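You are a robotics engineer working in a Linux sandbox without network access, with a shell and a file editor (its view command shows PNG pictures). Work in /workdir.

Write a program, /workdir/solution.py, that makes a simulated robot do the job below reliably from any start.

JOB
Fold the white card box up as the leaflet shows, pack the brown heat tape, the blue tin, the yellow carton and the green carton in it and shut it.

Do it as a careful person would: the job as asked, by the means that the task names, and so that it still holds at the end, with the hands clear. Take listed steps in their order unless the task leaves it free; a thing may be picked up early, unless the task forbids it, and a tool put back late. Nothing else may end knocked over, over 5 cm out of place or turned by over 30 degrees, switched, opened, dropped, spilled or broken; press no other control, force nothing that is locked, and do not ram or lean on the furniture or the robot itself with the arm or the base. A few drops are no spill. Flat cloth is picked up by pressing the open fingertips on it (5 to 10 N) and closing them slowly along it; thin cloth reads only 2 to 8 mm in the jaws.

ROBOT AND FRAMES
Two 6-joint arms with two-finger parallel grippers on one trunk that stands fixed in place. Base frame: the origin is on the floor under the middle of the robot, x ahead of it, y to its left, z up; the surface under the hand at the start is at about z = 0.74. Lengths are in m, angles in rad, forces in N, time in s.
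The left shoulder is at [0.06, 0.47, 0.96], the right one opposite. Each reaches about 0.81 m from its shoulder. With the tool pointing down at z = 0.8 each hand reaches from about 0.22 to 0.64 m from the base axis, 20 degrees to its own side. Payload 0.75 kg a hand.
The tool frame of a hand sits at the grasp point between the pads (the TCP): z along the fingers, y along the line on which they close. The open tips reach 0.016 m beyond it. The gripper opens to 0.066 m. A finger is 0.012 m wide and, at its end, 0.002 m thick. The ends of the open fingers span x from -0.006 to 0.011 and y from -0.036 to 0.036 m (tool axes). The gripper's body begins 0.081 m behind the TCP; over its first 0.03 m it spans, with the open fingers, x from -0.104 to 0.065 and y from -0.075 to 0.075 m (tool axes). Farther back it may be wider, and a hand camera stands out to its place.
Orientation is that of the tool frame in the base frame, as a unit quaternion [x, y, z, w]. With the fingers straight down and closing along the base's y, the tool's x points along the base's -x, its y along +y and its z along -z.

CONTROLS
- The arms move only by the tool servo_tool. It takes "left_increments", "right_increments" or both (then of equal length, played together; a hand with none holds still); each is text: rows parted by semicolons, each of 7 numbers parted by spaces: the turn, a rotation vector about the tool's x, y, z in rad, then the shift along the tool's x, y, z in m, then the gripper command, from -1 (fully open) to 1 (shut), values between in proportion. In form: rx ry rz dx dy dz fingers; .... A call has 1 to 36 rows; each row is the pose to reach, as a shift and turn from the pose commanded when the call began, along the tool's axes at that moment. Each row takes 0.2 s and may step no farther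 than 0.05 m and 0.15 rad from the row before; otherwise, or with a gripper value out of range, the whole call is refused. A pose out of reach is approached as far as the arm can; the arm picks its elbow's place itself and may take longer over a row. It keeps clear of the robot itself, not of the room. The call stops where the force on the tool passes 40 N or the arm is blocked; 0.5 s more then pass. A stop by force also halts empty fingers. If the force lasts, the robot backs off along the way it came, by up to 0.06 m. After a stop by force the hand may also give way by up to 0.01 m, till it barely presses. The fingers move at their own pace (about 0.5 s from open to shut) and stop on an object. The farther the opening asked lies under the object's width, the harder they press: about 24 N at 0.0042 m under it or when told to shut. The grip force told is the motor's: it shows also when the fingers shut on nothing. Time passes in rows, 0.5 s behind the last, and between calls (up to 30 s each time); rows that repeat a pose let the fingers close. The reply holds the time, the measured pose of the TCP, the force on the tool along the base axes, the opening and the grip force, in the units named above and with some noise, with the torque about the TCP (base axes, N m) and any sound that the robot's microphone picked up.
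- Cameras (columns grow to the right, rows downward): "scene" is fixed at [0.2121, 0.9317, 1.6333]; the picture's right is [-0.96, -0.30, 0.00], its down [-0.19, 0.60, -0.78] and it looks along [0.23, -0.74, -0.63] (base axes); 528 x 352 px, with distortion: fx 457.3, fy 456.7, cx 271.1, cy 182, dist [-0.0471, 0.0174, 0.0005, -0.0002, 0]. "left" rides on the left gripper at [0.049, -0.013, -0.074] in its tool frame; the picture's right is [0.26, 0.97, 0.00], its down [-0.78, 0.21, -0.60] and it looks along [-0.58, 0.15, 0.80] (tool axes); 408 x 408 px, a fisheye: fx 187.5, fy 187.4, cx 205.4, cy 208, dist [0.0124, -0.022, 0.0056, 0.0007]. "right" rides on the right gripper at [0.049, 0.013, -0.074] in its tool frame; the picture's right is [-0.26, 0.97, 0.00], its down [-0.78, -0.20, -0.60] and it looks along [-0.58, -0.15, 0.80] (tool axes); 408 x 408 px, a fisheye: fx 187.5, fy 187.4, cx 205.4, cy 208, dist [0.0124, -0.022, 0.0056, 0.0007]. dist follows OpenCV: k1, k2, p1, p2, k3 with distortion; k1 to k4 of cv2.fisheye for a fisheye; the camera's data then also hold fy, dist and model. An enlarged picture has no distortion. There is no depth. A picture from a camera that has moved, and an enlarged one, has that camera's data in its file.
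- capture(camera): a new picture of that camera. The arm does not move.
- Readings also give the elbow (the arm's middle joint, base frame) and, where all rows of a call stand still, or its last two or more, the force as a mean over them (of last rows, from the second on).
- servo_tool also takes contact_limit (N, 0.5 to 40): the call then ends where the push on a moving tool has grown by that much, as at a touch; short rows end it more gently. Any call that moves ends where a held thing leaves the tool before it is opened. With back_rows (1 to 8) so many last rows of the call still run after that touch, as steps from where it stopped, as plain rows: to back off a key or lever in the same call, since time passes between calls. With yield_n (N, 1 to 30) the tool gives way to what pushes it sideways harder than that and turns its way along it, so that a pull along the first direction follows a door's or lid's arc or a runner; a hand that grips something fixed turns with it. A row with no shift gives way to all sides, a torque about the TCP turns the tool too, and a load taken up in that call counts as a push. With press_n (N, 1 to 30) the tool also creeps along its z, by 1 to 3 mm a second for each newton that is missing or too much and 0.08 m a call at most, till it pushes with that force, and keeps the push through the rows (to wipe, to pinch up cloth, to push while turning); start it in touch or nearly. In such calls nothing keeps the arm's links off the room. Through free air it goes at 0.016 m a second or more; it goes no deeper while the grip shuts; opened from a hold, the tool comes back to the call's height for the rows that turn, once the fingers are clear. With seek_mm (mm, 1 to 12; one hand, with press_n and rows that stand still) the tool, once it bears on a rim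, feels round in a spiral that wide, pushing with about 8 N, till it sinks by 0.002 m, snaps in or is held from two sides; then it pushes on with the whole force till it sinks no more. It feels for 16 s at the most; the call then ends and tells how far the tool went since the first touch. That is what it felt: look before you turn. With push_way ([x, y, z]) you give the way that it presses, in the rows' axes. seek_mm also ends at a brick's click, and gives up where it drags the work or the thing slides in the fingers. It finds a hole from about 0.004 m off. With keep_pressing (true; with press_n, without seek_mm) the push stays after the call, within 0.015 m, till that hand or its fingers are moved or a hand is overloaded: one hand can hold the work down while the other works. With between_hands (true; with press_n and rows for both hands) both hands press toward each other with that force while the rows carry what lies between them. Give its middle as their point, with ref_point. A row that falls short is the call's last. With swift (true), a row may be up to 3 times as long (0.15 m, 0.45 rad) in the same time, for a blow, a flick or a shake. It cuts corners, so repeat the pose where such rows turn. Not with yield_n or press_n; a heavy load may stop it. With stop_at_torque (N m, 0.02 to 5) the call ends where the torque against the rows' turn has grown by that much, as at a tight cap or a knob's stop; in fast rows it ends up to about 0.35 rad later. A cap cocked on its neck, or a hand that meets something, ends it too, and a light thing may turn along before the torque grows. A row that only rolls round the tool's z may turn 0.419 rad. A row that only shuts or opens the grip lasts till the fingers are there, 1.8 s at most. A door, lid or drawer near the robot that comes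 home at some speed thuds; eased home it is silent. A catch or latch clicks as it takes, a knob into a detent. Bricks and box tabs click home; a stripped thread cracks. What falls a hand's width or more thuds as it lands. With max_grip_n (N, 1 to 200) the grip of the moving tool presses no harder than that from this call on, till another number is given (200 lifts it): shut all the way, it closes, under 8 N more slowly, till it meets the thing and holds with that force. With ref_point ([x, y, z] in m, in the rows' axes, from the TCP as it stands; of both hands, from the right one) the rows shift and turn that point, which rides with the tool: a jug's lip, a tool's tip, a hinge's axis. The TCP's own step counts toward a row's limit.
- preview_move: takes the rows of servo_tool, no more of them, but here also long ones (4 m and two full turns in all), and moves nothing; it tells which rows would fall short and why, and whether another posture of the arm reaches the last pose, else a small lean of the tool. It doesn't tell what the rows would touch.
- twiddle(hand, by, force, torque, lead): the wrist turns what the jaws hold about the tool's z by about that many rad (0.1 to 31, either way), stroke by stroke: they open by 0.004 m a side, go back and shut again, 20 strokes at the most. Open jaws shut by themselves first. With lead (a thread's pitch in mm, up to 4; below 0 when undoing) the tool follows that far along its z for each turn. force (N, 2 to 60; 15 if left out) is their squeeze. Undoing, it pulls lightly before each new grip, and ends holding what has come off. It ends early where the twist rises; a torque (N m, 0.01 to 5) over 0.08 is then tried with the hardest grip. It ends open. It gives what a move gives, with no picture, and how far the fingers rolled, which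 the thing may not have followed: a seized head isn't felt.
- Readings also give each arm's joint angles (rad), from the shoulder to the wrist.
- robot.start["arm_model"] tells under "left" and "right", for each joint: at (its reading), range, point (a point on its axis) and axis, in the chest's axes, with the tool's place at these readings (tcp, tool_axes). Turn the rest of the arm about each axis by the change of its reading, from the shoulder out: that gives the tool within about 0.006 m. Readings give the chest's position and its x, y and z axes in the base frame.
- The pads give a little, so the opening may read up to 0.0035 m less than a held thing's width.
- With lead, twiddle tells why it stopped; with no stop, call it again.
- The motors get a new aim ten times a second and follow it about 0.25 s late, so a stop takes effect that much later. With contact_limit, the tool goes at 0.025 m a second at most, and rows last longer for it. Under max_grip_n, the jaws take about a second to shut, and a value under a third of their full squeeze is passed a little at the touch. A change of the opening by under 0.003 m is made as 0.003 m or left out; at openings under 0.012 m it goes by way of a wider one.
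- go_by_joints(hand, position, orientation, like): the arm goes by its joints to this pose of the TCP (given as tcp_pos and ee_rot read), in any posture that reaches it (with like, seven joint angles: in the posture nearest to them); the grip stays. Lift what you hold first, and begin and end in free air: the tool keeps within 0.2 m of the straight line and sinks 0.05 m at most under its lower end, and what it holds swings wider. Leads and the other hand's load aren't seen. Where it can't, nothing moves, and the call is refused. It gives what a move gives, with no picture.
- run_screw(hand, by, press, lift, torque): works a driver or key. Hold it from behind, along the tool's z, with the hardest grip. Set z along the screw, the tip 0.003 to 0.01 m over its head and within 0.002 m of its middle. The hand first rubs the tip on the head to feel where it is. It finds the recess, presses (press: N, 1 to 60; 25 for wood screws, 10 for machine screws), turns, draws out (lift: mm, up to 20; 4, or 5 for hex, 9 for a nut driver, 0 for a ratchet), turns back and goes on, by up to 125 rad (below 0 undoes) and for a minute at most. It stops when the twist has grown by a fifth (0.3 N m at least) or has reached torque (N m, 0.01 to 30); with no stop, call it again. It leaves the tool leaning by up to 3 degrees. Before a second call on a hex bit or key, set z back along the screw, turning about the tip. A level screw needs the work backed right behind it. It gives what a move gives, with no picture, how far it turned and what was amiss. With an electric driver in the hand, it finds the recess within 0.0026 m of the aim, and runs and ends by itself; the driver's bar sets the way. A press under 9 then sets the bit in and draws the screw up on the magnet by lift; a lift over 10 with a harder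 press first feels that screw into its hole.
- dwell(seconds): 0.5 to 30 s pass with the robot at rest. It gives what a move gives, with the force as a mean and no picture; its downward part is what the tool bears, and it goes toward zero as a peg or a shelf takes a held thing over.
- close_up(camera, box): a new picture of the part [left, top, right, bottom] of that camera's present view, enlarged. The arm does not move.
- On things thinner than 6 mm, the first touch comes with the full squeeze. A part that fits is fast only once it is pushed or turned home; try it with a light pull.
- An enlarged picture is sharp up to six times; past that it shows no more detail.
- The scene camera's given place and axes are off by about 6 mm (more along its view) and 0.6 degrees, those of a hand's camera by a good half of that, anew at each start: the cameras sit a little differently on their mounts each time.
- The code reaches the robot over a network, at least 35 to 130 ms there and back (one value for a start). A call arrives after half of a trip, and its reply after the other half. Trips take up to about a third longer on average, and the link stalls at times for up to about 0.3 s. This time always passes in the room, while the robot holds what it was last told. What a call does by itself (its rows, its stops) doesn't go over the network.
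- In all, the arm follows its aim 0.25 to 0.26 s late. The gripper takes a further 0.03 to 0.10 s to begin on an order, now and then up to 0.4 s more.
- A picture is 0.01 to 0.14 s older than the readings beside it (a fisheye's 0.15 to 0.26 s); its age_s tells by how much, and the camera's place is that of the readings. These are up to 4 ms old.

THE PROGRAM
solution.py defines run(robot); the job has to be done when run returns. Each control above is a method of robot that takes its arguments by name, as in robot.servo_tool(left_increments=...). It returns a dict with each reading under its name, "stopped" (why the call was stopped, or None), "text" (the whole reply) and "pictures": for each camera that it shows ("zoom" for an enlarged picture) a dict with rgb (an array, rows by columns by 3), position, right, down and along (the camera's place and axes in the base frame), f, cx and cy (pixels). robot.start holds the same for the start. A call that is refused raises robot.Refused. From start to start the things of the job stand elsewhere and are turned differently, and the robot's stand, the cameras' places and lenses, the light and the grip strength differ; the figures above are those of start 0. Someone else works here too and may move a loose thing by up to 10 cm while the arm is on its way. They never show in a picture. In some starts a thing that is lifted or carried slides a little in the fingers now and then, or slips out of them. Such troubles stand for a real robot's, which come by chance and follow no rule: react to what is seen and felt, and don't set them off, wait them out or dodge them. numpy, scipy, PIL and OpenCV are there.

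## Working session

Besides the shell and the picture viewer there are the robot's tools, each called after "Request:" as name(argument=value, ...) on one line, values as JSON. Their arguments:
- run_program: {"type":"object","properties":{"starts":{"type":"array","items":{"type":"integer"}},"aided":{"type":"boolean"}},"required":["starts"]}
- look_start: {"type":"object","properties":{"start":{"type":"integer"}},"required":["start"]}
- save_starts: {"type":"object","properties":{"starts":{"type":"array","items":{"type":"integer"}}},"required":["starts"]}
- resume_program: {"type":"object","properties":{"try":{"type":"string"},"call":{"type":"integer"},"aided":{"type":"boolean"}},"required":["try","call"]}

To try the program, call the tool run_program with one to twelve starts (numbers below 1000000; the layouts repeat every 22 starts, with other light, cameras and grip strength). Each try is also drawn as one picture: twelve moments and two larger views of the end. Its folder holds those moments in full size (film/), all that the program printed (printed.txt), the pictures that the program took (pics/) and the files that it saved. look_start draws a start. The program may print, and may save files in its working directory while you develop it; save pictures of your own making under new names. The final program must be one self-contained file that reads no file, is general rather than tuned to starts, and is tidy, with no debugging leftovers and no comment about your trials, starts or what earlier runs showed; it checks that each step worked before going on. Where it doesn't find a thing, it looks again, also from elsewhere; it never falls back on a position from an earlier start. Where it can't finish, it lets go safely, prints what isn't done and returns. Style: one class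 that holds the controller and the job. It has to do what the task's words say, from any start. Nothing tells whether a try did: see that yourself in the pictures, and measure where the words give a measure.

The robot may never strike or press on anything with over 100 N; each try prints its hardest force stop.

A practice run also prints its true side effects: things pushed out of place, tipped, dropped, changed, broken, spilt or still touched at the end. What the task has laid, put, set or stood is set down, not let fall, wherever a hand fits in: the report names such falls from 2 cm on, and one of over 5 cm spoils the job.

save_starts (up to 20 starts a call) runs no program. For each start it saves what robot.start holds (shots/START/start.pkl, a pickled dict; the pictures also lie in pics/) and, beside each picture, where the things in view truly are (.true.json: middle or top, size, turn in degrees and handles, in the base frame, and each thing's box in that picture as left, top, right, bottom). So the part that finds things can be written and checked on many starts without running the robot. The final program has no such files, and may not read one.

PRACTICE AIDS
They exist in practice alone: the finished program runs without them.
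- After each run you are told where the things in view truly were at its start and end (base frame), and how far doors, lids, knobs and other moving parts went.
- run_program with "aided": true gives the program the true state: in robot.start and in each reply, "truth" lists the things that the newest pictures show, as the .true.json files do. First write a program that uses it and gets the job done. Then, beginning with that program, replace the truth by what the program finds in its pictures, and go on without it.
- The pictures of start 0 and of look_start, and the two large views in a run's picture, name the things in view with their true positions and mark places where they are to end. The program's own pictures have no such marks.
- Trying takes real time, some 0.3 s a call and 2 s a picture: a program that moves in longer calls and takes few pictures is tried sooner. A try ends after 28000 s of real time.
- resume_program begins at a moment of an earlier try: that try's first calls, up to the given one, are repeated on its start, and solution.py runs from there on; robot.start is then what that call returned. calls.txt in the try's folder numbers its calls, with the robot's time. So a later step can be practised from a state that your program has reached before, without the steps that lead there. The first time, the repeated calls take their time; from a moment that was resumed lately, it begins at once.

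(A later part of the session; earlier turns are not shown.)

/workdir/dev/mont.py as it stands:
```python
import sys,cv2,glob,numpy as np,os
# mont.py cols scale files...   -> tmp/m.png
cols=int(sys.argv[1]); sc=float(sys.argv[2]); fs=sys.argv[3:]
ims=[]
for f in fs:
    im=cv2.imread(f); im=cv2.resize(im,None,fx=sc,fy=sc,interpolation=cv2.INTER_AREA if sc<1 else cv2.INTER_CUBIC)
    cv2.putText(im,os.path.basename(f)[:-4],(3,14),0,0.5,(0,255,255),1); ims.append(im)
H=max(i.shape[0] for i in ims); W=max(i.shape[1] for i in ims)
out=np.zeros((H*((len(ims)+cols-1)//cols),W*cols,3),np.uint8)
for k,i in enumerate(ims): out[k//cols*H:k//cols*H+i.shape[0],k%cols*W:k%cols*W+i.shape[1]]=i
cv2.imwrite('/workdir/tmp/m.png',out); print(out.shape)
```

```bash
cd /workdir && ls -la . src exp dev runs | head -100 && cat mk.sh
```

```text
.:
total 88
drwxr-xr-x 11 agent agent  4096 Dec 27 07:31 .
drwxr-xr-x 22 root  root   4096 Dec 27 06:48 ..
drwxr-xr-x  2 agent agent  4096 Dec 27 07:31 __pycache__
drwxr-xr-x  2 agent agent  4096 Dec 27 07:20 dev
drwxr-xr-x  2 agent agent  4096 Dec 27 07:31 exp
-rwxr-xr-x  1 agent agent   393 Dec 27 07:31 mk.sh
drwxr-xr-x  2 agent agent  4096 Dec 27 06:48 pics
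drwxr-xr-x 12 agent agent  4096 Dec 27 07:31 runs
drwxr-xr-x 24 agent agent  4096 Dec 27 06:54 shots
-rw-r--r--  1 agent agent 35575 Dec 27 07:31 solution.py
drwxr-xr-x  2 agent agent  4096 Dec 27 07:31 src
drwxr-xr-x  3 agent agent  4096 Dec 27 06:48 start0
drwxr-xr-x  2 agent agent  4096 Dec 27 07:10 tmp

dev:
total 52
drwxr-xr-x  2 agent agent 4096 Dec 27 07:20 .
drwxr-xr-x 11 agent agent 4096 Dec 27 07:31 ..
-rw-r--r--  1 agent agent 2227 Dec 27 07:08 cam.py
-rw-r--r--  1 agent agent 2482 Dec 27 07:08 fitfinger.py
-rw-r--r--  1 agent agent 2865 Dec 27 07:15 kin.py
-rw-r--r--  1 agent agent 2666 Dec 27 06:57 lib0.py
-rw-r--r--  1 agent agent 7323 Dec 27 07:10 model.py
-rw-r--r--  1 agent agent  640 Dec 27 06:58 mont.py
-rw-r--r--  1 agent agent 2623 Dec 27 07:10 t1.py
-rw-r--r--  1 agent agent 2460 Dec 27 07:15 t2.py
-rw-r--r--  1 agent agent  981 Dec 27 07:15 t3.py
-rw-r--r--  1 agent agent 1473 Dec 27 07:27 t4.py

exp:
total 12
drwxr-xr-x  2 agent agent 4096 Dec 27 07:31 .
drwxr-xr-x 11 agent agent 4096 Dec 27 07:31 ..
-rw-r--r--  1 agent agent  220 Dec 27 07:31 e1.py

runs:
total 48
drwxr-xr-x 12 agent agent 4096 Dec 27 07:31 .
drwxr-xr-x 11 agent agent 4096 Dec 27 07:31 ..
drwxr-xr-x  4 agent agent 4096 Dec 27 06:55 003_start6
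drwxr-xr-x  4 agent agent 4096 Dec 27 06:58 004_start13
drwxr-xr-x  4 agent agent 4096 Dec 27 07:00 005_start6
drwxr-xr-x  4 agent agent 4096 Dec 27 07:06 006_start13
drwxr-xr-x  4 agent agent 4096 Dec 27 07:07 006_start7
drwxr-xr-x  4 agent agent 4096 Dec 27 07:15 007_start7
drwxr-xr-x  4 agent agent 4096 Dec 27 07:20 008_start3
drwxr-xr-x  4 agent agent 4096 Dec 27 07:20 008_start7
drwxr-xr-x  4 agent agent 4096 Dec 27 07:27 009_start5
drwxr-xr-x  4 agent agent 4096 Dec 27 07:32 010_start7

src:
total 52
drwxr-xr-x  2 agent agent  4096 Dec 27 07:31 .
drwxr-xr-x 11 agent agent  4096 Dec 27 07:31 ..
-rw-r--r--  1 agent agent 13144 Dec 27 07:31 a_base.py
-rw-r--r--  1 agent agent 16474 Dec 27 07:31 b_ctrl.py
-rw-r--r--  1 agent agent  5737 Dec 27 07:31 dev.py
#!/bin/bash
# mk.sh exp.py [checkpoint.pkl]: builds a development solution.py
cd /workdir
cat src/[a-c]_*.py src/dev.py > solution.py
if [ -n "$2" ]; then python3 -c "
import sys,zlib,base64
print('import zlib,base64\nCK=zlib.decompress(base64.b64decode(%r))'%base64.b64encode(zlib.compress(open('$2','rb').read())))" >> solution.py; fi
cat $1 >> solution.py
python3 -m py_compile solution.py
```

```bash
cd /workdir && cat src/a_base.py
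```

```text
import time
from types import SimpleNamespace

import cv2
import numpy as np
from scipy.spatial.transform import Rotation

MM, DEG = 1e-3, np.pi / 180
X, Y, Z = np.eye(3)
HANDS = ('left', 'right')
TABLE_Z = 0.74


# ---------------------------------------------------------------- poses

def unit(v):
    v = np.asarray(v, float)
    return v / np.linalg.norm(v)


def turn(vector):
    return cv2.Rodrigues(np.asarray(vector, float))[0]


def rotvec(T):
    return Rotation.from_matrix(T[:3, :3]).as_rotvec()


def pose(R=None, p=(0, 0, 0)):
    T = np.eye(4)
    if R is not None:
        T[:3, :3] = R
    T[:3, 3] = p
    return T


def shift(v):
    return pose(None, v)


def inv(T):
    return pose(T[:3, :3].T, -T[:3, :3].T @ T[:3, 3])


def apply(T, points):
    return np.asarray(points, float) @ T[:3, :3].T + T[:3, 3]


def about(point, axis, angle):
    R = turn(np.asarray(axis, float) * angle)
    return pose(R, point - R @ point)


def gap(A, B):
    """Shift and turn that lead from pose A to pose B."""
    return np.r_[B[:3, 3] - A[:3, 3], rotvec(B @ inv(A))]


def blend(A, B, t):
    g = t * gap(A, B)
    return pose(turn(g[3:]) @ A[:3, :3], A[:3, 3] + g[:3])


def axes(z, x):
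    """Tool axes with the fingers along z and the camera's side of the hand towards x."""
    z = unit(z)
    x = unit(x - z * np.dot(x, z))
    return np.c_[x, np.cross(z, x), z]


def wrap(angle):
    return (angle + np.pi) % (2 * np.pi) - np.pi


# ---------------------------------------------------------------- arms

JOINTS = [0, 1, 3, 4, 5, 6]
STIFFNESS = np.array([48, 200, 205, 20, 37, 14.0])
JAW_MAX = 66 * MM
TIP = np.array([3.6, 0, 16]) * MM


def make_arm(model, chest):
    at, limits, point, axis = (np.array(model[key], float)[JOINTS] for key in ('at', 'range', 'point', 'axis'))
    tool = pose(Rotation.from_matrix(np.array(model['tool_axes']).T).as_matrix(), model['tcp'])
    return SimpleNamespace(at=at, limits=limits, point=apply(chest, point), tool=chest @ tool,
                           axis=np.array([unit(chest[:3, :3] @ a) for a in axis]))


def forward(arm, q):
    """Tool pose, Jacobian and the joints' places at these joint angles."""
    T, directions, points = np.eye(4), [], []
    for point, axis, angle in zip(arm.point, arm.axis, q - arm.at):
        directions.append(T[:3, :3] @ axis)
        points.append(T[:3, :3] @ point + T[:3, 3])
        T = T @ about(point, axis, angle)
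    T, directions, points = T @ arm.tool, np.array(directions), np.array(points)
    return T, np.vstack([np.cross(directions, T[:3, 3] - points).T, directions.T]), points


def servo_lag(arm, q, sense):
    """How far each joint's aim has to lead it, against sag and against friction in the given sense."""
    T, _, points = forward(arm, q)
    out = np.array([np.cos(q[0]) * X + np.sin(q[0]) * np.cross(arm.axis[0], X)])[0]
    levers = (np.array([points[2], points[3], points[4], T[:3, 3]]) - points[1]) @ out
    load = levers @ (6.4, 4.4, 5.9, 3.2)
    sag = np.array([0, 0.73 - 0.16 * load, 0.08, 0, 0, 0])
    return (sag + sense * np.array([0.26, 0.26 + 0.06 * load, 0.38, 0.12, 0.12, 0.25])) * DEG


def finger_corners(side, opening):
    """Corners of one finger in the tool's axes."""
    rings = ((16, -1.3, 8.5, 0, 2), (-36, -19.3, 19.4, 4.9, 24), (-50, -30, 30, 6, 27), (-81, -22, 22, 6, 27))
    return np.array([(x * MM, side * (opening / 2 + y * MM), z * MM)
                     for z, *edge in rings for x in edge[:2] for y in edge[2:]])


def finger_rims(opening):
    """Points on the fingertips' outline as the hand's camera sees it, with the direction of each."""
    points, directions = [], []
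    for s in (1, -1):
        near, far = (np.array([x * MM, s * opening / 2, 16 * MM]) for x in (8.5, -1.3))
        for start, way, first, last, sense in ((near + s * 2 * MM * Y, (0.21, s * 0.42, -1), 2, 26, s),
                                               (far, (-0.346, s * 0.095, -1), 2, 40, -s), (near, -X, 1.5, 8.3, -s)):
            points += [start + np.array(way) * t * MM for t in np.linspace(first, last, 14)]
            directions += [sense * unit(way)] * 14
    return np.array(points), np.array(directions)


# ---------------------------------------------------------------- cameras

def make_view(picture):
    rgb = np.asarray(picture['rgb'])
    frame = Rotation.from_matrix(np.c_[picture['right'], picture['down'], picture['along']]).as_matrix()
    return SimpleNamespace(rgb=rgb, size=np.array(rgb.shape[1::-1]), told=pose(frame, picture['position']),
                           f=np.array([picture['f'], picture.get('fy', picture['f'])]),
                           centre=np.array([picture['cx'], picture['cy']]),
                           dist=np.asarray(picture.get('dist', np.zeros(5)), float),
                           fisheye=picture.get('model') == 'fisheye')


def project(view, camera, points):
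    P = apply(inv(camera), points)
    k, xy = view.dist, P[..., :2]
    if view.fisheye:
        r = np.maximum(np.linalg.norm(xy, axis=-1, keepdims=True), 1e-9)
        a = np.arctan2(r, P[..., 2:])
        b = np.minimum(a, 1.4) ** 2
        xy = xy / r * a * (1 + b * (k[0] + b * (k[1] + b * (k[2] + b * k[3]))))
    else:
        xy = xy / np.maximum(P[..., 2:], 1e-3)
        r2 = np.minimum((xy ** 2).sum(-1, keepdims=True), 1.5)
        xy = xy * (1 + r2 * (k[0] + r2 * (k[1] + r2 * k[4]))) + 2 * xy * (xy @ k[[3, 2]])[..., None] + r2 * k[[3, 2]]
    return xy * view.f + view.centre


def project_with_slope(view, camera, points):
    pixels = project(view, camera, points)
    return pixels, np.stack([(project(view, camera, points + 1e-5 * e) - pixels) / 1e-5 for e in (X, Y, Z)], 2)


def shows(view, pixels, margin=3):
    inside = ((pixels > margin) & (pixels < view.size - 1 - margin)).all(-1)
    if view.fisheye:
        inside &= np.linalg.norm(pixels - view.centre, axis=-1) < 0.5 * view.size[0] + 10 - margin
    return inside


def sample(image, pixels):
    pixels = np.atleast_3d(pixels[None])[0] if pixels.ndim == 3 else pixels[None]
    values = cv2.remap(image, pixels[..., 0].astype(np.float32), pixels[..., 1].astype(np.float32), cv2.INTER_LINEAR,
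                       borderMode=cv2.BORDER_REPLICATE)
    return values


def find_falls(image, pixels, normals, reach, least, either=False):
    """Along each normal: the offset in pixels of the likeliest fall in the image, and its depth (0 for none)."""
    most = np.ceil(np.max(reach)) + 2
    offsets = np.arange(-most, most + 0.1, 0.5)
    along = normals[:, ::-1] * (1, -1)
    profile = sum(sample(image, (pixels + k * along)[:, None] + normals[:, None] * offsets[:, None]) for k in (-1, 0, 1)) / 3
    fall, offsets = profile[:, :-4] - profile[:, 4:], offsets[3:-3]
    fall = np.where(np.reshape(either, (-1, 1)), np.abs(fall), fall)
    left, mid, right = fall[:, :-2], fall[:, 1:-1], fall[:, 2:]
    reach = np.reshape(reach, (-1, 1))
    peak = (mid >= left) & (mid > right) & (mid > least) & (np.abs(offsets) <= reach)
    rows, best = np.arange(len(pixels)), (peak * np.minimum(mid, 4 * least) * np.exp(-(offsets / reach) ** 2)).argmax(1)
    a, b, c = left[rows, best], mid[rows, best], right[rows, best]
    return offsets[best] + 0.25 * np.clip((c - a) / np.maximum(2 * b - a - c, 1e-6), -1, 1), b * peak[rows, best]


# ---------------------------------------------------------------- the box

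CARD = 2.8 * MM
SIDE_U, END_V, EAR_V, WALL = 81.6 * MM, 71.6 * MM, 68.4 * MM, 38 * MM


def blank_panels():
    """name: (parent, point on its crease, way out from the crease, outline), in mm on the flat blank.

    u runs across the blank, v from the lid to the front wall; a name that ends in + lies at positive u."""
    def both(half):
        return half + [(-u, v) for u, v in reversed(half)]

    panels = {
        'base': (None, (0, 0), (0, 1), both([(81.6, -71.6), (81.6, 71.6)])),
        'front': ('base', (0, 71.6), (0, 1), both([(82.3, 71.6), (82.3, 109.7)])),
        'top': ('front', (0, 109.7), (0, 1), both([(78.2, 109.7), (78.2, 116.4)])),
        'inner': ('top', (0, 116.4), (0, 1), both([(78.2, 116.4), (75.2, 151.5)])),
        'back': ('base', (0, -71.6), (0, -1), both([(81.3, -109.7), (81.3, -71.6)])),
        'lid': ('back', (0, -109.7), (0, -1), both([(77.3, -242.6), (77.3, -109.7)])),
        'flap': ('lid', (0, -242.6), (0, -1), both([(60.3, -271.9), (71.8, -242.6)])),
    }
    half = {
        'side': ('base', (81.6, 0), (1, 0), [(81.6, -68.4), (118.6, -68.4), (118.6, 68.4), (81.6, 68.4)]),
        'front ear': ('side', (100, 68.4), (0, 1),
                      [(84.1, 68.4), (116.8, 68.4), (116.8, 96.6), (106.8, 116.4), (84.1, 116.4)]),
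        'back ear': ('side', (100, -68.4), (0, -1),
                     [(84.1, -113.2), (106.8, -113.2), (116.8, -93.2), (116.8, -68.4), (84.1, -68.4)]),
        'wing': ('lid', (77.3, -176), (1, 0), [(77.3, -235), (106.6, -223.9), (106.6, -148), (101, -136.9),
                                               (94.7, -127.7), (88.4, -120.6), (83, -116.9), (77.3, -115.8)]),
    }
    for name, (parent, point, way, outline) in half.items():
        for s, mark in ((1, '+'), (-1, '-')):
            panels[name + mark] = (parent + mark if parent == 'side' else parent, (s * point[0], point[1]),
                                   (s * way[0], way[1]), [(s * u, v) for u, v in outline[::s]])
    return panels


def make_panels():
    """The box as rigid panels on creases; its frame sits in the middle of the base's thickness."""
    drawn = blank_panels()
    names = list(drawn)
    P = SimpleNamespace(names=names, index={name: i for i, name in enumerate(names)})
    P.parent = [P.index.get(p[0]) for p in drawn.values()]
    P.pivot = np.array([[*p[1], 0] for p in drawn.values()]) * MM
    P.way = np.array([[*p[2], 0] for p in drawn.values()], float)
    P.axis = np.cross(P.way, Z)
    P.outline = [np.array(p[3]) * MM for p in drawn.values()]
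    P.outward = [np.array([unit((b - a)[::-1] * (1, -1)) for a, b in zip(o, np.roll(o, -1, 0))]) for o in P.outline]
    P.moved_by = np.zeros((len(names),) * 2)
    for i in range(1, len(names)):
        P.moved_by[i] = P.moved_by[P.parent[i]]
        P.moved_by[i, i] = 1
    return P


PANELS = make_panels()


def covers(i, points, grow=0.0):
    outward = PANELS.outward[i]
    return (points[:, :2] @ outward.T - (PANELS.outline[i] * outward).sum(1) < grow).all(1)


def make_rims():
    """Points along the panels' rims on the flat blank; those on a crease name the panel that turns about it."""
    lines = [(i, a, b) for i, o in enumerate(PANELS.outline) for a, b in zip(o, np.roll(o, -1, 0))]
    for u in (26.4, -62.6):
        slot = np.array([(u, 62.6), (u, 67.2), (u + 36.2, 67.2), (u + 36.2, 62.6)]) * MM
        lines += [(0, a, b) for a, b in zip(slot, np.roll(slot, -1, 0))]
        lines.append((PANELS.index['inner'], np.array([u + 33, 154.5]) * MM, np.array([u + 3, 154.5]) * MM))
    rims = []
    for i, a, b in lines:
        along, n = unit(b - a), max(1, int(np.linalg.norm(b - a) / (4 * MM)))
        for p in a + (b - a) * ((np.arange(n) + 0.5) / n)[:, None]:
            beyond = (p + 0.5 * MM * along[::-1] * (1, -1))[None]
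            across = [j for j in range(len(PANELS.names)) if j != i and covers(j, beyond)[0]]
            crease = 0 if not across else i if PANELS.parent[i] == across[0] else across[0]
            if not (0.15 < p[1] < 0.153 and 0.025 < abs(p[0]) < 0.064):
                rims.append([i, crease, *p, 0, *along, 0])
    rims = np.array(rims)
    return SimpleNamespace(panel=rims[:, 0].astype(int), crease=rims[:, 1].astype(int), at=rims[:, 2:5], along=rims[:, 5:])


RIMS = make_rims()


def panel_frames(box, folds):
    """For each panel, the map from the flat blank to where it is now."""
    frames = [box]
    for i in range(1, len(PANELS.names)):
        frames.append(frames[PANELS.parent[i]] @ about(PANELS.pivot[i], PANELS.axis[i], folds[i]))
    return np.array(frames)


def hidden_by_box(frames, eye, points, own=None, grow=0.5 * MM):
    hidden = np.zeros(len(points), bool)
    for i, frame in enumerate(frames):
        back = inv(frame)
        e, p = apply(back, eye), apply(back, points)
        for w in (-0.45 * CARD, 0.45 * CARD):
            t = (w - e[2]) / (p[:, 2] - e[2] + 1e-12)
            hidden |= (t > 0) & (t < 0.998) & covers(i, e + t[:, None] * (p - e), grow) & (own != i)
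    return hidden


def seen_rims(frames, eye, only=None):
    """The visible cut rims of the faces that look at the eye: places, directions along and outward, panels."""
    pick = RIMS.crease == 0
    if only is not None:
        pick = pick & only[RIMS.panel]
    panel = RIMS.panel[pick]
    R = frames[panel, :3, :3]
    points = np.einsum('nij,nj->ni', R, RIMS.at[pick]) + frames[panel, :3, 3]
    height = ((eye - points) * R[:, :, 2]).sum(1)
    points = points + np.sign(height)[:, None] * R[:, :, 2] * CARD / 2
    along = np.einsum('nij,nj->ni', R, RIMS.along[pick])
    seen = ~hidden_by_box(frames, eye, points, panel) & (np.abs(height) > 0.04 * np.linalg.norm(eye - points, axis=1))
    return points[seen], along[seen], np.cross(along, R[:, :, 2])[seen], panel[seen]
```

```bash
cd /workdir && cat src/b_ctrl.py
```

```text
# ---------------------------------------------------------------- what is estimated from pictures

def make_state():
    """Slots of the estimated state, and the spread of each before anything is seen."""
    spreads = {'box': [0.5, 0.5, 0.2 * MM, 0.1 * DEG, 0.1 * DEG, 3], 'folds': [0.3 * DEG] * len(PANELS.names),
               'scene': [7 * MM] * 3 + [0.6 * DEG] * 3, 'jitter': [0.3 * MM] * 3 + [0.08 * DEG] * 3}
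    for hand in HANDS:
        spreads[hand] = [0.8 * DEG] * 3 + [1.8 * DEG] * 3 + [4 * MM] * 3 + [0.2 * DEG] * 3 + [2 * MM] * 2
        spreads[hand + ' mount'] = [3.5 * MM] * 3 + [0.35 * DEG] * 3
    ends = np.cumsum([len(s) for s in spreads.values()])
    slots = {name: np.arange(end - len(s), end) for (name, s), end in zip(spreads.items(), ends)}
    return slots, np.concatenate(list(spreads.values()))


SLOT, SPREAD = make_state()


def nudged(T, by):
    return pose(turn(by[3:]) @ T[:3, :3], T[:3, 3] + by[:3])


class Trouble(Exception):
    pass


class BoxPacker:

    def __init__(self, robot):
        self.robot = robot
        start = robot.start
        chest = pose(Rotation.from_matrix(np.array(start['chest axes']).T).as_matrix(), start['chest position'])
        self.arm = {h: make_arm(start['arm_model'][h], chest) for h in HANDS}
        self.x, self.cov = np.zeros(len(SPREAD)), np.diag(SPREAD ** 2)
        self.q, self.opening, self.aim, self.plan, self.sense, self.trim, self.asked, self.push = ({} for _ in range(8))
        self.take(start)
        self.mount = {}
        for h in HANDS:
            self.aim[h] = forward(self.arm[h], self.q[h])[0]
            self.mount[h] = inv(self.aim[h]) @ make_view(start['pictures'][h]).told
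            self.plan[h], self.asked[h] = self.q[h], self.opening[h]
            self.sense[h], self.trim[h], self.push[h] = np.zeros(6), np.zeros(6), np.zeros(3)

    # ------------------------------------------------------------ kinematics with the estimated errors

    def take(self, reply):
        """Keep a reply; the joint angles are refined with the steadier reading of the tool."""
        self.reply = reply
        for h in HANDS:
            told = pose(Rotation.from_quat(reply[h + '_ee_rot']).as_matrix(), reply[h + '_tcp_pos'])
            self.q[h] = self.joints_near(h, told, np.array(reply[h + '_joint angles'])[JOINTS])
            self.opening[h] = max(reply[h + '_grip_width'], 0)

    def joints_near(self, hand, told, q):
        T, J, _ = forward(self.arm[hand], q)
        weight = np.array([1 / (0.2 * MM)] * 3 + [1 / (0.06 * DEG)] * 3) ** 2
        return q + np.linalg.solve(J.T @ (J * weight[:, None]) + np.eye(6) / (0.06 * DEG) ** 2, J.T @ (weight * gap(T, told)))

    def true_tool(self, hand, q, x=None):
        errors = (self.x if x is None else x)[SLOT[hand]]
        T, J, points = forward(self.arm[hand], q + errors[:6])
        T[:3, 3] += errors[6:9] + errors[12] * unit(points[2] - points[1]) + errors[13] * unit(points[4] - points[2])
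        return about(np.array([0.35, 0, TABLE_Z]), errors[9:12], 1) @ T, J

    def tool(self, hand):
        return self.true_tool(hand, self.q[hand])[0]

    def solve(self, hand, target, q):
        """Joint angles near q that truly put the tool there, or None."""
        low, high = self.arm[hand].limits.T + np.array([[0.05], [-0.05]])
        low[2] = 0.3
        for _ in range(30):
            T, J = self.true_tool(hand, q)
            miss = gap(T, target)
            if np.abs(miss).max() < 3e-5:
                return q
            step = J.T @ np.linalg.solve(J @ J.T + 1e-5 * np.eye(6), miss)
            q = np.clip(q + step / max(1, np.abs(step).max() / 0.3), low, high)
        return q if np.abs(miss).max() < 1e-3 else None

    # ------------------------------------------------------------ moving

    def route(self, hand, stops, speed, q=None):
        """Rows (joint angles, opening, push) through stops of (pose, opening, push); None if one is out of reach."""
        q = self.plan[hand] if q is None else q
        last, rows = (self.true_tool(hand, q)[0], self.asked[hand], self.push[hand]), []
        for stop in stops:
            g = gap(last[0], stop[0])
            n = int(np.ceil(max(np.linalg.norm(g[:3]) / (0.2 * speed), np.linalg.norm(g[3:]) / min(0.12, 1.2 * speed), 1e-3)))
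            for t in np.arange(1, n + 1) / n:
                q = self.solve(hand, blend(last[0], stop[0], t), q)
                if q is None:
                    return None
                rows.append((q, (1 - t) * last[1] + t * stop[1], (1 - t) * last[2] + t * stop[2]))
            last = stop
        return rows

    def move(self, speed=0.06, hold=0, **stops):
        """Lead each named hand through its stops: a pose, or (pose, opening), or (pose, opening, push in N)."""
        routes = {}
        for h, path in stops.items():
            full, opening = [], self.asked[h]
            for stop in path if isinstance(path, list) else [path]:
                stop = stop if isinstance(stop, tuple) else (stop,)
                opening = stop[1] if len(stop) > 1 and stop[1] is not None else opening
                full.append((stop[0], opening, np.asarray(stop[2], float) if len(stop) > 2 else np.zeros(3)))
            routes[h] = self.route(h, full, speed)
            if routes[h] is None:
                raise Trouble(f'the {h} hand cannot reach a place')
        self.play(routes, hold)

    def play(self, routes, hold=0, **options):
        count = max(len(rows) for rows in routes.values())
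        aims = {}
        for h, rows in routes.items():
            aims[h], rested = [], self.plan[h].copy()
            for q, opening, push in rows + rows[-1:] * (count - len(rows)):
                moving = np.abs(q - rested) > 0.06 * DEG
                self.sense[h] = np.where(moving, np.sign(q - rested), self.sense[h])
                rested = np.where(moving, q, rested)
                lead = servo_lag(self.arm[h], q, self.sense[h]) + forward(self.arm[h], q)[1][:3].T @ push / STIFFNESS
                aims[h].append((forward(self.arm[h], q + lead + self.trim[h])[0], opening))
            self.plan[h], self.asked[h], self.push[h] = rows[-1]
        steps, last = [], {h: self.aim[h] for h in aims}
        for k in range(count):
            sizes = [np.linalg.norm(gap(last[h], aims[h][k][0]).reshape(2, 3), axis=1) / (0.048, 0.145) for h in aims]
            n = max(1, int(np.ceil(np.max(sizes))))
            steps += [{h: (blend(last[h], aims[h][k][0], (i + 1) / n), aims[h][k][1]) for h in aims} for i in range(n)]
            last = {h: aims[h][k][0] for h in aims}
        steps += steps[-1:] * hold
        for first in range(0, len(steps), 36):
            text = {}
            for h in aims:
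                rows = [(inv(self.aim[h]) @ step[h][0], 1 - 2 * np.clip(step[h][1] / JAW_MAX, 0, 1)) for step in steps[first:first + 36]]
                text[h + '_increments'] = '; '.join(' '.join('%.6f' % v for v in (*rotvec(D), *D[:3, 3], grip)) for D, grip in rows)
                self.aim[h] = steps[first:first + 36][-1][h][0]
            self.take(self.robot.servo_tool(**text, **options))
            self.after_call(aims)
            if self.reply['stopped'] or 'short' in self.reply['text']:
                for h in aims:
                    self.aim[h], self.plan[h] = forward(self.arm[h], self.q[h])[0], self.q[h]
                    self.sense[h], self.trim[h], self.push[h] = np.zeros(6), np.zeros(6), np.zeros(3)
                raise Trouble(f'a move was cut short: {self.reply["stopped"] or self.reply["text"][:300]}')

    def after_call(self, aims):
        pass

    def miss(self, hand):
        """Shift from where the fingertips are planned to be to where they are."""
        return apply(self.tool(hand), TIP) - apply(self.true_tool(hand, self.plan[hand])[0], TIP)

    def settle(self, *hands, within=0.8 * MM, tries=2):
        """In free air: learn what the joints still lack of the plan, and make it up."""
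        for _ in range(tries):
            off = [h for h in hands if np.linalg.norm(self.miss(h)) > within]
            if not off:
                return
            for h in off:
                lack = self.plan[h] - self.q[h]
                sense = np.where(np.abs(lack) > 0.06 * DEG, np.sign(lack), self.sense[h])
                self.trim[h] += np.clip(lack, -DEG, DEG)
                self.sense[h] = sense
            self.play({h: [(self.plan[h], self.asked[h], self.push[h])] for h in off}, hold=1)

    def jaws(self, hold=1, **openings):
        self.play({h: [(self.plan[h], opening, self.push[h])] for h, opening in openings.items()}, hold)

    # ------------------------------------------------------------ seeing

    def box(self, x=None):
        b = (self.x if x is None else x)[SLOT['box']]
        return pose(turn(Z * b[5]) @ turn((b[3], b[4], 0)), (b[0], b[1], TABLE_Z + CARD / 2 + b[2]))

    def frames(self):
        return panel_frames(self.box(), self.x[SLOT['folds']])

    def fold(self, name):
        return self.x[SLOT['folds'][PANELS.index[name]]]

    def loosen(self, slots, spread):
        self.cov[slots, slots] += np.square(spread)

    def forget(self, slots, value, spread):
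        slots = np.atleast_1d(slots)
        self.cov[slots, :] = self.cov[:, slots] = 0
        self.x[slots], self.cov[slots, slots] = value, np.square(spread)

    def expect(self, name, angle, spread):
        self.forget(SLOT['folds'][PANELS.index[name]], angle * DEG, spread * DEG)

    def box_may_have_slid(self, by=3 * MM):
        self.loosen(SLOT['box'][[0, 1, 5]], np.array([by, by, by / 0.12]))

    def camera(self, view, x=None):
        x = self.x if x is None else x
        if view.name == 'scene':
            return nudged(view.told, x[SLOT['scene']])
        mount = nudged(self.mount[view.name], x[SLOT[view.name + ' mount']])
        return nudged(self.true_tool(view.name, view.q, x)[0], x[SLOT['jitter']]) @ mount

    def slopes(self, function, slots):
        """How a pose that depends on the state shifts and turns with these slots."""
        T, slopes = function(self.x), np.zeros((6, len(self.x)))
        for i in slots:
            x = self.x.copy()
            x[i] += 1e-5
            slopes[:, i] = gap(T, function(x)) / 1e-5
        return slopes

    def picture(self, name, box=None):
        if box is None:
            reply = self.robot.capture(camera=name)
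        else:
            reply = self.robot.close_up(camera=name, box=[int(v) for v in box])
        self.seen = reply
        return self.prepare(name, reply['pictures'][name if box is None else 'zoom'])

    def prepare(self, name, picture):
        view = make_view(picture)
        view.name = name
        if name in HANDS:
            view.q = self.joints_near(name, view.told @ inv(self.mount[name]), self.q[name])
        view.hands = {h: (self.q[h], self.opening[h]) for h in HANDS}
        view.card = cv2.GaussianBlur(np.log(view.rgb[..., 2].astype(np.float32) + 15), (0, 0), 0.7)
        return view

    def refine(self, measure, rounds):
        """Fold a picture into the state. measure(cov) gives offsets in pixels, their slopes and their weights."""
        prior, information, cov = self.x.copy(), np.linalg.inv(self.cov), self.cov
        for k in range(rounds):
            offsets, J, weights, reach = measure(cov, k)
            step = np.zeros(len(prior))
            for _ in range(4):
                scale = np.maximum(reach / 4, 0.5)
                w = weights / (1 + ((offsets - J @ step) / scale) ** 2) / (1.5 * scale) ** 2
                H = information + J.T @ (J * w[:, None])
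                step = np.linalg.solve(H, J.T @ (w * offsets) + information @ (prior - self.x))
            self.x = self.x + step
            cov = 0.3 * cov + 0.7 * np.linalg.inv(H)
        self.cov = np.linalg.inv(H)
        return offsets - J @ step, weights

    def fit_fingers(self, hand, view):
        """Find where the hand's camera sits from the outline of its own fingertips."""
        slots = SLOT[hand + ' mount']
        points, directions = finger_rims(self.opening[hand])
        dark = cv2.GaussianBlur(-view.rgb.mean(2).astype(np.float32), (0, 0), 0.8)

        def measure(cov, k):
            mount = nudged(self.mount[hand], self.x[slots])
            pixels, G = project_with_slope(view, mount, points)
            t = np.einsum('nij,nj->ni', G, directions)
            normals = t[:, ::-1] * (1, -1) / np.linalg.norm(t, axis=1)[:, None]
            reach = np.full(len(points), (36, 24, 16, 10, 6, 4, 3)[k])
            offsets, depth = find_falls(dark, pixels, normals, reach, 12)
            g = np.einsum('ni,nij->nj', normals, G)
            J = np.zeros((len(points), len(self.x)))
            J[:, slots] = np.c_[-g, np.cross(g, points - mount[:3, 3])]
            return offsets, J, (depth > 0) * 1.0, reach

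        rest, used = self.refine(measure, 7)
        return np.mean((np.abs(rest) < 1) & (used > 0))

    def hand_mask(self, view, camera):
        """Where the fingers and the other dark parts of the robot cover the picture."""
        mask = cv2.morphologyEx((view.rgb.max(2) < 60).astype(np.uint8), cv2.MORPH_OPEN, np.ones((9, 9)))
        for h, (q, opening) in view.hands.items():
            tool = self.true_tool(h, q)[0] if h != view.name else camera @ inv(nudged(self.mount[h], self.x[SLOT[h + ' mount']]))
            for side in (1, -1):
                rings = apply(tool, finger_corners(side, opening)).reshape(4, 4, 3)
                for a, b in zip(rings, rings[1:]):
                    for t in np.linspace(0, 0.75, 4):
                        corners = np.r_[a + t * (b - a), a + (t + 0.25) * (b - a)]
                        if apply(inv(camera), corners)[:, 2].min() > 0:
                            pixels = np.clip(project(view, camera, corners), -2000, 2000).astype(np.int32)
                            cv2.fillConvexPoly(mask, cv2.convexHull(pixels), 1)
        return cv2.dilate(mask, np.ones((7, 7))).astype(np.float32)

    def rim_pixels(self, view, camera, frames, only=None):
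        points, along, outward, panel = seen_rims(frames, camera[:3, 3], only)
        pixels, G = project_with_slope(view, camera, points)
        t = np.einsum('nij,nj->ni', G, along)
        length = np.linalg.norm(t, axis=1)
        normals = t[:, ::-1] * (1, -1) / length[:, None]
        normals *= np.sign((normals * np.einsum('nij,nj->ni', G, outward)).sum(1))[:, None]
        keep = shows(view, pixels)
        return points[keep], pixels[keep], normals[keep], np.einsum('ni,nij->nj', normals, G)[keep], panel[keep], length[keep]

    def fit_box(self, view, rounds=8):
        """Fit the box's rims to a picture; gives the share of the expected rims that was found, by panel."""
        self.forget(SLOT['jitter'], 0, SPREAD[SLOT['jitter']])
        own = SLOT['scene'] if view.name == 'scene' else np.r_[SLOT[view.name], SLOT[view.name + ' mount'], SLOT['jitter']]
        eye_slopes = self.slopes(lambda x: self.camera(view, x), own)
        box_slopes = self.slopes(self.box, SLOT['box'])
        mask = self.hand_mask(view, self.camera(view))

        def measure(cov, k):
            camera, frames = self.camera(view), self.frames()
            points, pixels, normals, g, panel, length = self.rim_pixels(view, camera, frames)
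            if len(points) < 5:
                raise Trouble('the box is out of view')
            J = np.c_[-g, np.cross(g, points - camera[:3, 3])] @ eye_slopes
            J -= np.c_[-g, np.cross(g, points - frames[0, :3, 3])] @ box_slopes
            hinges = np.einsum('nij,nj->ni', frames[:, :3, :3], PANELS.axis)
            pivots = np.einsum('nij,nj->ni', frames[:, :3, :3], PANELS.pivot) + frames[:, :3, 3]
            J[:, SLOT['folds']] = (np.cross(hinges, points[:, None] - pivots) * g[:, None]).sum(2) * PANELS.moved_by[panel]
            reach = np.clip(2.5 * np.sqrt(((J @ cov) * J).sum(1)), 2, 25)
            offsets, depth = find_falls(view.card, pixels, normals, reach, 0.08)
            view.free = sample(mask, pixels)[0] == 0
            found = pixels + normals * offsets[:, None]
            usable = (depth > 0) & view.free & shows(view, found) & (sample(mask, found)[0] == 0)
            view.panel, view.pixels = panel, pixels
            return offsets, J, usable * np.minimum(1, length * 4 * MM / 3), reach

        rest, used = self.refine(measure, rounds)
        view.hit = (np.abs(rest) < 1) & (used > 0)
        return view.hit.sum() / max(view.free.sum(), 1)
```

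```bash
cd /workdir && cat src/dev.py exp/e1.py
```

```text
# ================================================================ development only
import pickle, os
np.set_printoptions(precision=1, suppress=True, linewidth=200, floatmode='fixed')
TRUE_NAMES = {'front wall': 'front', 'wall top': 'top', 'inner wall': 'inner', 'back wall': 'back', 'lid': 'lid', 'lid flap': 'flap',
              'left side': 'side+', 'right side': 'side-', 'left front ear': 'front ear+', 'right front ear': 'front ear-',
              'left back ear': 'back ear+', 'right back ear': 'back ear-', 'left lid wing': 'wing+', 'right lid wing': 'wing-'}


class Counter:
    def __init__(self, robot, n=0):
        self._r, self.n = robot, n
        self.start, self.Refused = robot.start, robot.Refused

    def __getattr__(self, k):
        def f(**kw):
            self.n += 1
            return getattr(self._r, k)(**kw)
        return f


class Dev(BoxPacker):
    verbose = False

    def truth(self, reply=None):
        out = {}
        for t in (reply or self.seen).get('truth') or []:
            n = t['name'].replace('white card box ', '')
            if n in TRUE_NAMES: out[TRUE_NAMES[n]] = t['now']
            if t['name'] == 'white card box': out['box'] = t
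        return out

    def use_truth(self, reply=None, spread=2):
        t = self.truth(reply)
        for n, a in t.items():
            if n != 'box': self.expect(n, a, spread if abs(a) > .5 else 0.3)
        return t

    def overlay(self, view, tag):
        k = 2 if view.fisheye else 1
        im = cv2.resize(view.rgb[:, :, ::-1], None, fx=k, fy=k, interpolation=cv2.INTER_CUBIC)
        if hasattr(view, 'hit'):
            for p, hit, free in zip(view.pixels, view.hit, view.free):
                if free: cv2.circle(im, tuple(int(round((c + .5) * k - .5)) for c in p), 1, (0, 200, 0) if hit else (0, 0, 255), -1)
        cv2.imwrite('o%03d_%s.jpg' % (self.robot.n, tag), im)

    def report(self, tag, share=None):
        t = self.truth(); b = self.x[SLOT['box']]
        s = '#%d %s box %.1f %.1f %.1f' % (self.robot.n, tag, b[0] * 1000, b[1] * 1000, b[5] / DEG)
        if 'box' in t: s += ' (T %s %.0f tilt %s)' % (np.array(t['box']['centre']) * 1000, wrap((t['box']['yaw'] - 180) * DEG) / DEG, t['box']['tilt'])
        if share is not None: s += ' fit %.2f' % share
        for n in PANELS.names[1:]:
            if abs(t.get(n, 0)) > 1.5 or abs(self.fold(n)) > 2 * DEG:
                s += ' | %s %.0f' % (n, self.fold(n) / DEG) + ('/T%.0f' % t[n] if n in t else '')
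        print(s)

    def zoom(self, point=(0, 0, 0.01), half=0.09):
        view = self.scene_view
        p = apply(self.box(), point); c = self.camera(view)
        u, v = project(view, c, p); k = view.f[0] * half / np.linalg.norm(p - c[:3, 3])
        return self.picture('scene', [max(0, u - 1.5 * k), max(0, v - k), min(527, u + 1.5 * k), min(351, v + k)])

    def peek(self, name, tag, fit=True, **kw):
        view = self.zoom(**kw) if name == 'scene' else self.picture(name)
        t = self.use_truth()
        share = None
        if fit:
            if 'box' in t and np.linalg.norm(self.x[:2] - t['box']['centre'][:2]) > 0.003:
                self.forget(SLOT['box'][[0, 1, 5]], [*t['box']['centre'][:2], wrap((t['box']['yaw'] - 180) * DEG)], [.002, .002, .02])
            share = self.fit_box(view)
        self.overlay(view, tag); self.report(tag, share)
        return view

    def after_call(self, aims):
        if self.verbose:
            B = self.box()
            print('  #%d' % self.robot.n, *['%s tip %s miss %s w %.1f/%.0fN F %s' % (h[0], apply(inv(B) @ self.tool(h), TIP) * 1000, B[:3, :3].T @ self.miss(h) * 1000, self.opening[h] * 1000, self.reply[h + '_grip_force'], B[:3, :3].T @ self.reply[h + '_force']) for h in aims])
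        for line in self.reply['text'].split('\n'):
            if any(w in line for w in ('sound', 'click', 'thud', 'heard', 'short')): print('  #%d' % self.robot.n, line[:200])

    def save(self, tag):
        d = {k: v for k, v in self.__dict__.items() if k not in ('robot', 'seen')}
        pickle.dump((self.robot.n, d), open('ck_%s.pkl' % tag, 'wb')); print('CHECKPOINT', tag, 'call', self.robot.n)

    @classmethod
    def load(cls, robot, path):
        n, d = pickle.loads(path) if isinstance(path, bytes) else pickle.load(open(path, 'rb'))
        self = cls.__new__(cls); self.__dict__.update(d); self.robot = Counter(robot, n); self.seen = {}
        return self

    def at(self, tip, z, x):
        """Tool pose with the middle of the fingertips at a point; all in the box's frame."""
        R = axes(z, np.asarray(x, float))
        return self.box() @ pose(R, np.asarray(tip, float) - R @ TIP)

    def calibrate_with_truth(self):
        self.seen = self.robot.start
        t = self.truth()['box']
        self.forget(SLOT['box'][[0, 1, 5]], [*t['centre'][:2], wrap((t['yaw'] - 180) * DEG)], [.01, .01, .03])
        self.scene_view = self.prepare('scene', self.robot.start['pictures']['scene'])
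        down = axes(-Z, -X)
        for h, s in (('left', 1), ('right', -1)):
            o = HANDS[h == 'left']
            c = self.box()[:3, 3]
            base = np.array([c[0] - 0.03, c[1] if s > 0 else min(c[1] - 0.1, 0), 0.83])
            self.move(speed=0.2, hold=2, **{o: pose(down, (0.3, -s * 0.3, 0.98)), h: pose(down, base)})
            print('fingers', h, self.fit_fingers(h, self.picture(h, [110, 110, 310, 310])), self.x[SLOT[h + ' mount']][:3] * 1000)
            for k, (yaw, tilt, d) in enumerate(((0, (0, 0), (0, 0, 0)), (-1.4 * s, (-.5 * s, -.5), (.06, 0, -.02)), (0.6 * s, (-.5 * s, .4), (-.05, 0, -.02)))):
                if k: self.move(speed=0.2, hold=2, **{h: pose(turn((*tilt, 0)) @ turn(Z * yaw) @ down, base + d)})
                self.peek(h, 'cal')
def run(robot):
    j = Dev(Counter(robot)); j.verbose = True
    j.calibrate_with_truth()
    j.move(speed=0.2, hold=1, right=pose(axes(-Z, -X), (0.3, -0.25, 0.95)), left=j.at((0.1, 0, 0.06), -Z, -X))
    j.save('cal')
```

View /workdir/start0/pics/000_scene.png

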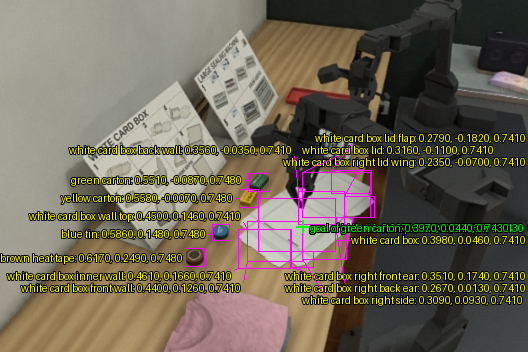

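```bash
cd /workdir && cat runs/010_start7/printed.txt | cut -c1-250; cat runs/010_start7/calls.txt | cut -c1-150; ls runs/010_start7 runs/010_start7/film; python3 dev/mont.py 5 0.7 $(for i in $(seq 0 19); do ls shots/$i/pics/*scene.png | head -1; done)
```

```text
  #1 r tip [ -75.1 -359.3  222.2] miss [-1.5 -0.6 -0.4] w 66.0/0N F [4.7 6.7 1.9] l tip [-32.9  -2.1  72.9] miss [0.6 0.8 0.3] w 66.0/0N F [-7.0 10.3  1.9]
fingers left 0.9880952380952381 [-4.1  3.6  5.1]
#3 cal box 394.5 48.7 -5.8 (T [401.0  51.0 741.0] -5 tilt 0) fit 0.96
  #4 l tip [43.0  3.2 53.5] miss [-0.7  0.9 -1.0] w 66.0/0N F [-2.5 -0.5  1.4]
#5 cal box 400.3 51.3 -5.0 (T [401.0  51.0 741.0] -5 tilt 0) fit 0.97
  #6 l tip [-86.7 -17.1  58.0] miss [ 0.0 -0.2  0.1] w 66.0/0N F [ 1.8 -1.2  1.4]
#7 cal box 400.4 50.9 -4.5 (T [401.0  51.0 741.0] -5 tilt 0) fit 0.99
  #8 l tip [-124.7  240.5  221.6] miss [-1.5  0.3 -1.0] w 66.0/0N F [ 5.0 -4.3  0.6] r tip [ -26.0 -101.9   74.7] miss [-0.4  0.5  2.1] w 66.0/0N F [ -6.0 -11.0   1.1]
fingers right 1.0 [-1.2 -0.3  3.2]
#10 cal box 400.4 50.1 -4.4 (T [401.0  51.0 741.0] -5 tilt 0) fit 0.98
  #11 r tip [ 45.5 -92.0  56.1] miss [ 1.1 -0.3  1.5] w 66.0/0N F [-1.4  1.9  2.2]
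#12 cal box 399.8 49.9 -4.9 (T [401.0  51.0 741.0] -5 tilt 0) fit 0.91
  #13 r tip [-80.5 -97.5  58.2] miss [-0.5 -0.3  0.2] w 66.0/0N F [0.7 2.6 0.4]
#14 cal box 399.9 50.0 -4.9 (T [401.0  51.0 741.0] -5 tilt 0) fit 0.97
Traceback (most recent call last):
  File "solution.py", line 743, in run
    j.move(speed=0.2, hold=1, right=pose(axes(-Z, -X), (0.3, -0.25, 0.95)), left=j.at((0.1, 0, 0.06), -Z, -X))
    ~~~~~~^^^^^^^^^^^^^^^^^^^^^^^^^^^^^^^^^^^^^^^^^^^^^^^^^^^^^^^^^^^^^^^^^^^^^^^^^^^^^^^^^^^^^^^^^^^^^^^^^^^^
  File "solution.py", line 420, in move
    raise Trouble(f'the {h} hand cannot reach a place')
<run_path>.Trouble: the left hand cannot reach a place
1 2.4 s servo_tool
2 2.6 s close_up
3 2.7 s capture
4 6.8 s servo_tool
5 7.0 s capture
6 12.1 s servo_tool
7 12.2 s capture
8 15.0 s servo_tool
9 15.1 s close_up
10 15.2 s capture
11 18.9 s servo_tool
12 19.1 s capture
13 24.2 s servo_tool
14 24.4 s capture
runs/010_start7:
calls.txt
film
film.png
o003_cal.jpg
o005_cal.jpg
o007_cal.jpg
o010_cal.jpg
o012_cal.jpg
o014_cal.jpg
pics
printed.txt
solution.py

runs/010_start7/film:
00_0s.png
01_0s.png
02_7s.png
03_7s.png
04_12s.png
05_12s.png
06_19s.png
07_19s.png
08_24s.png
09_24s.png
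10_24s.png
11_24s.png
(984, 1850, 3)
```

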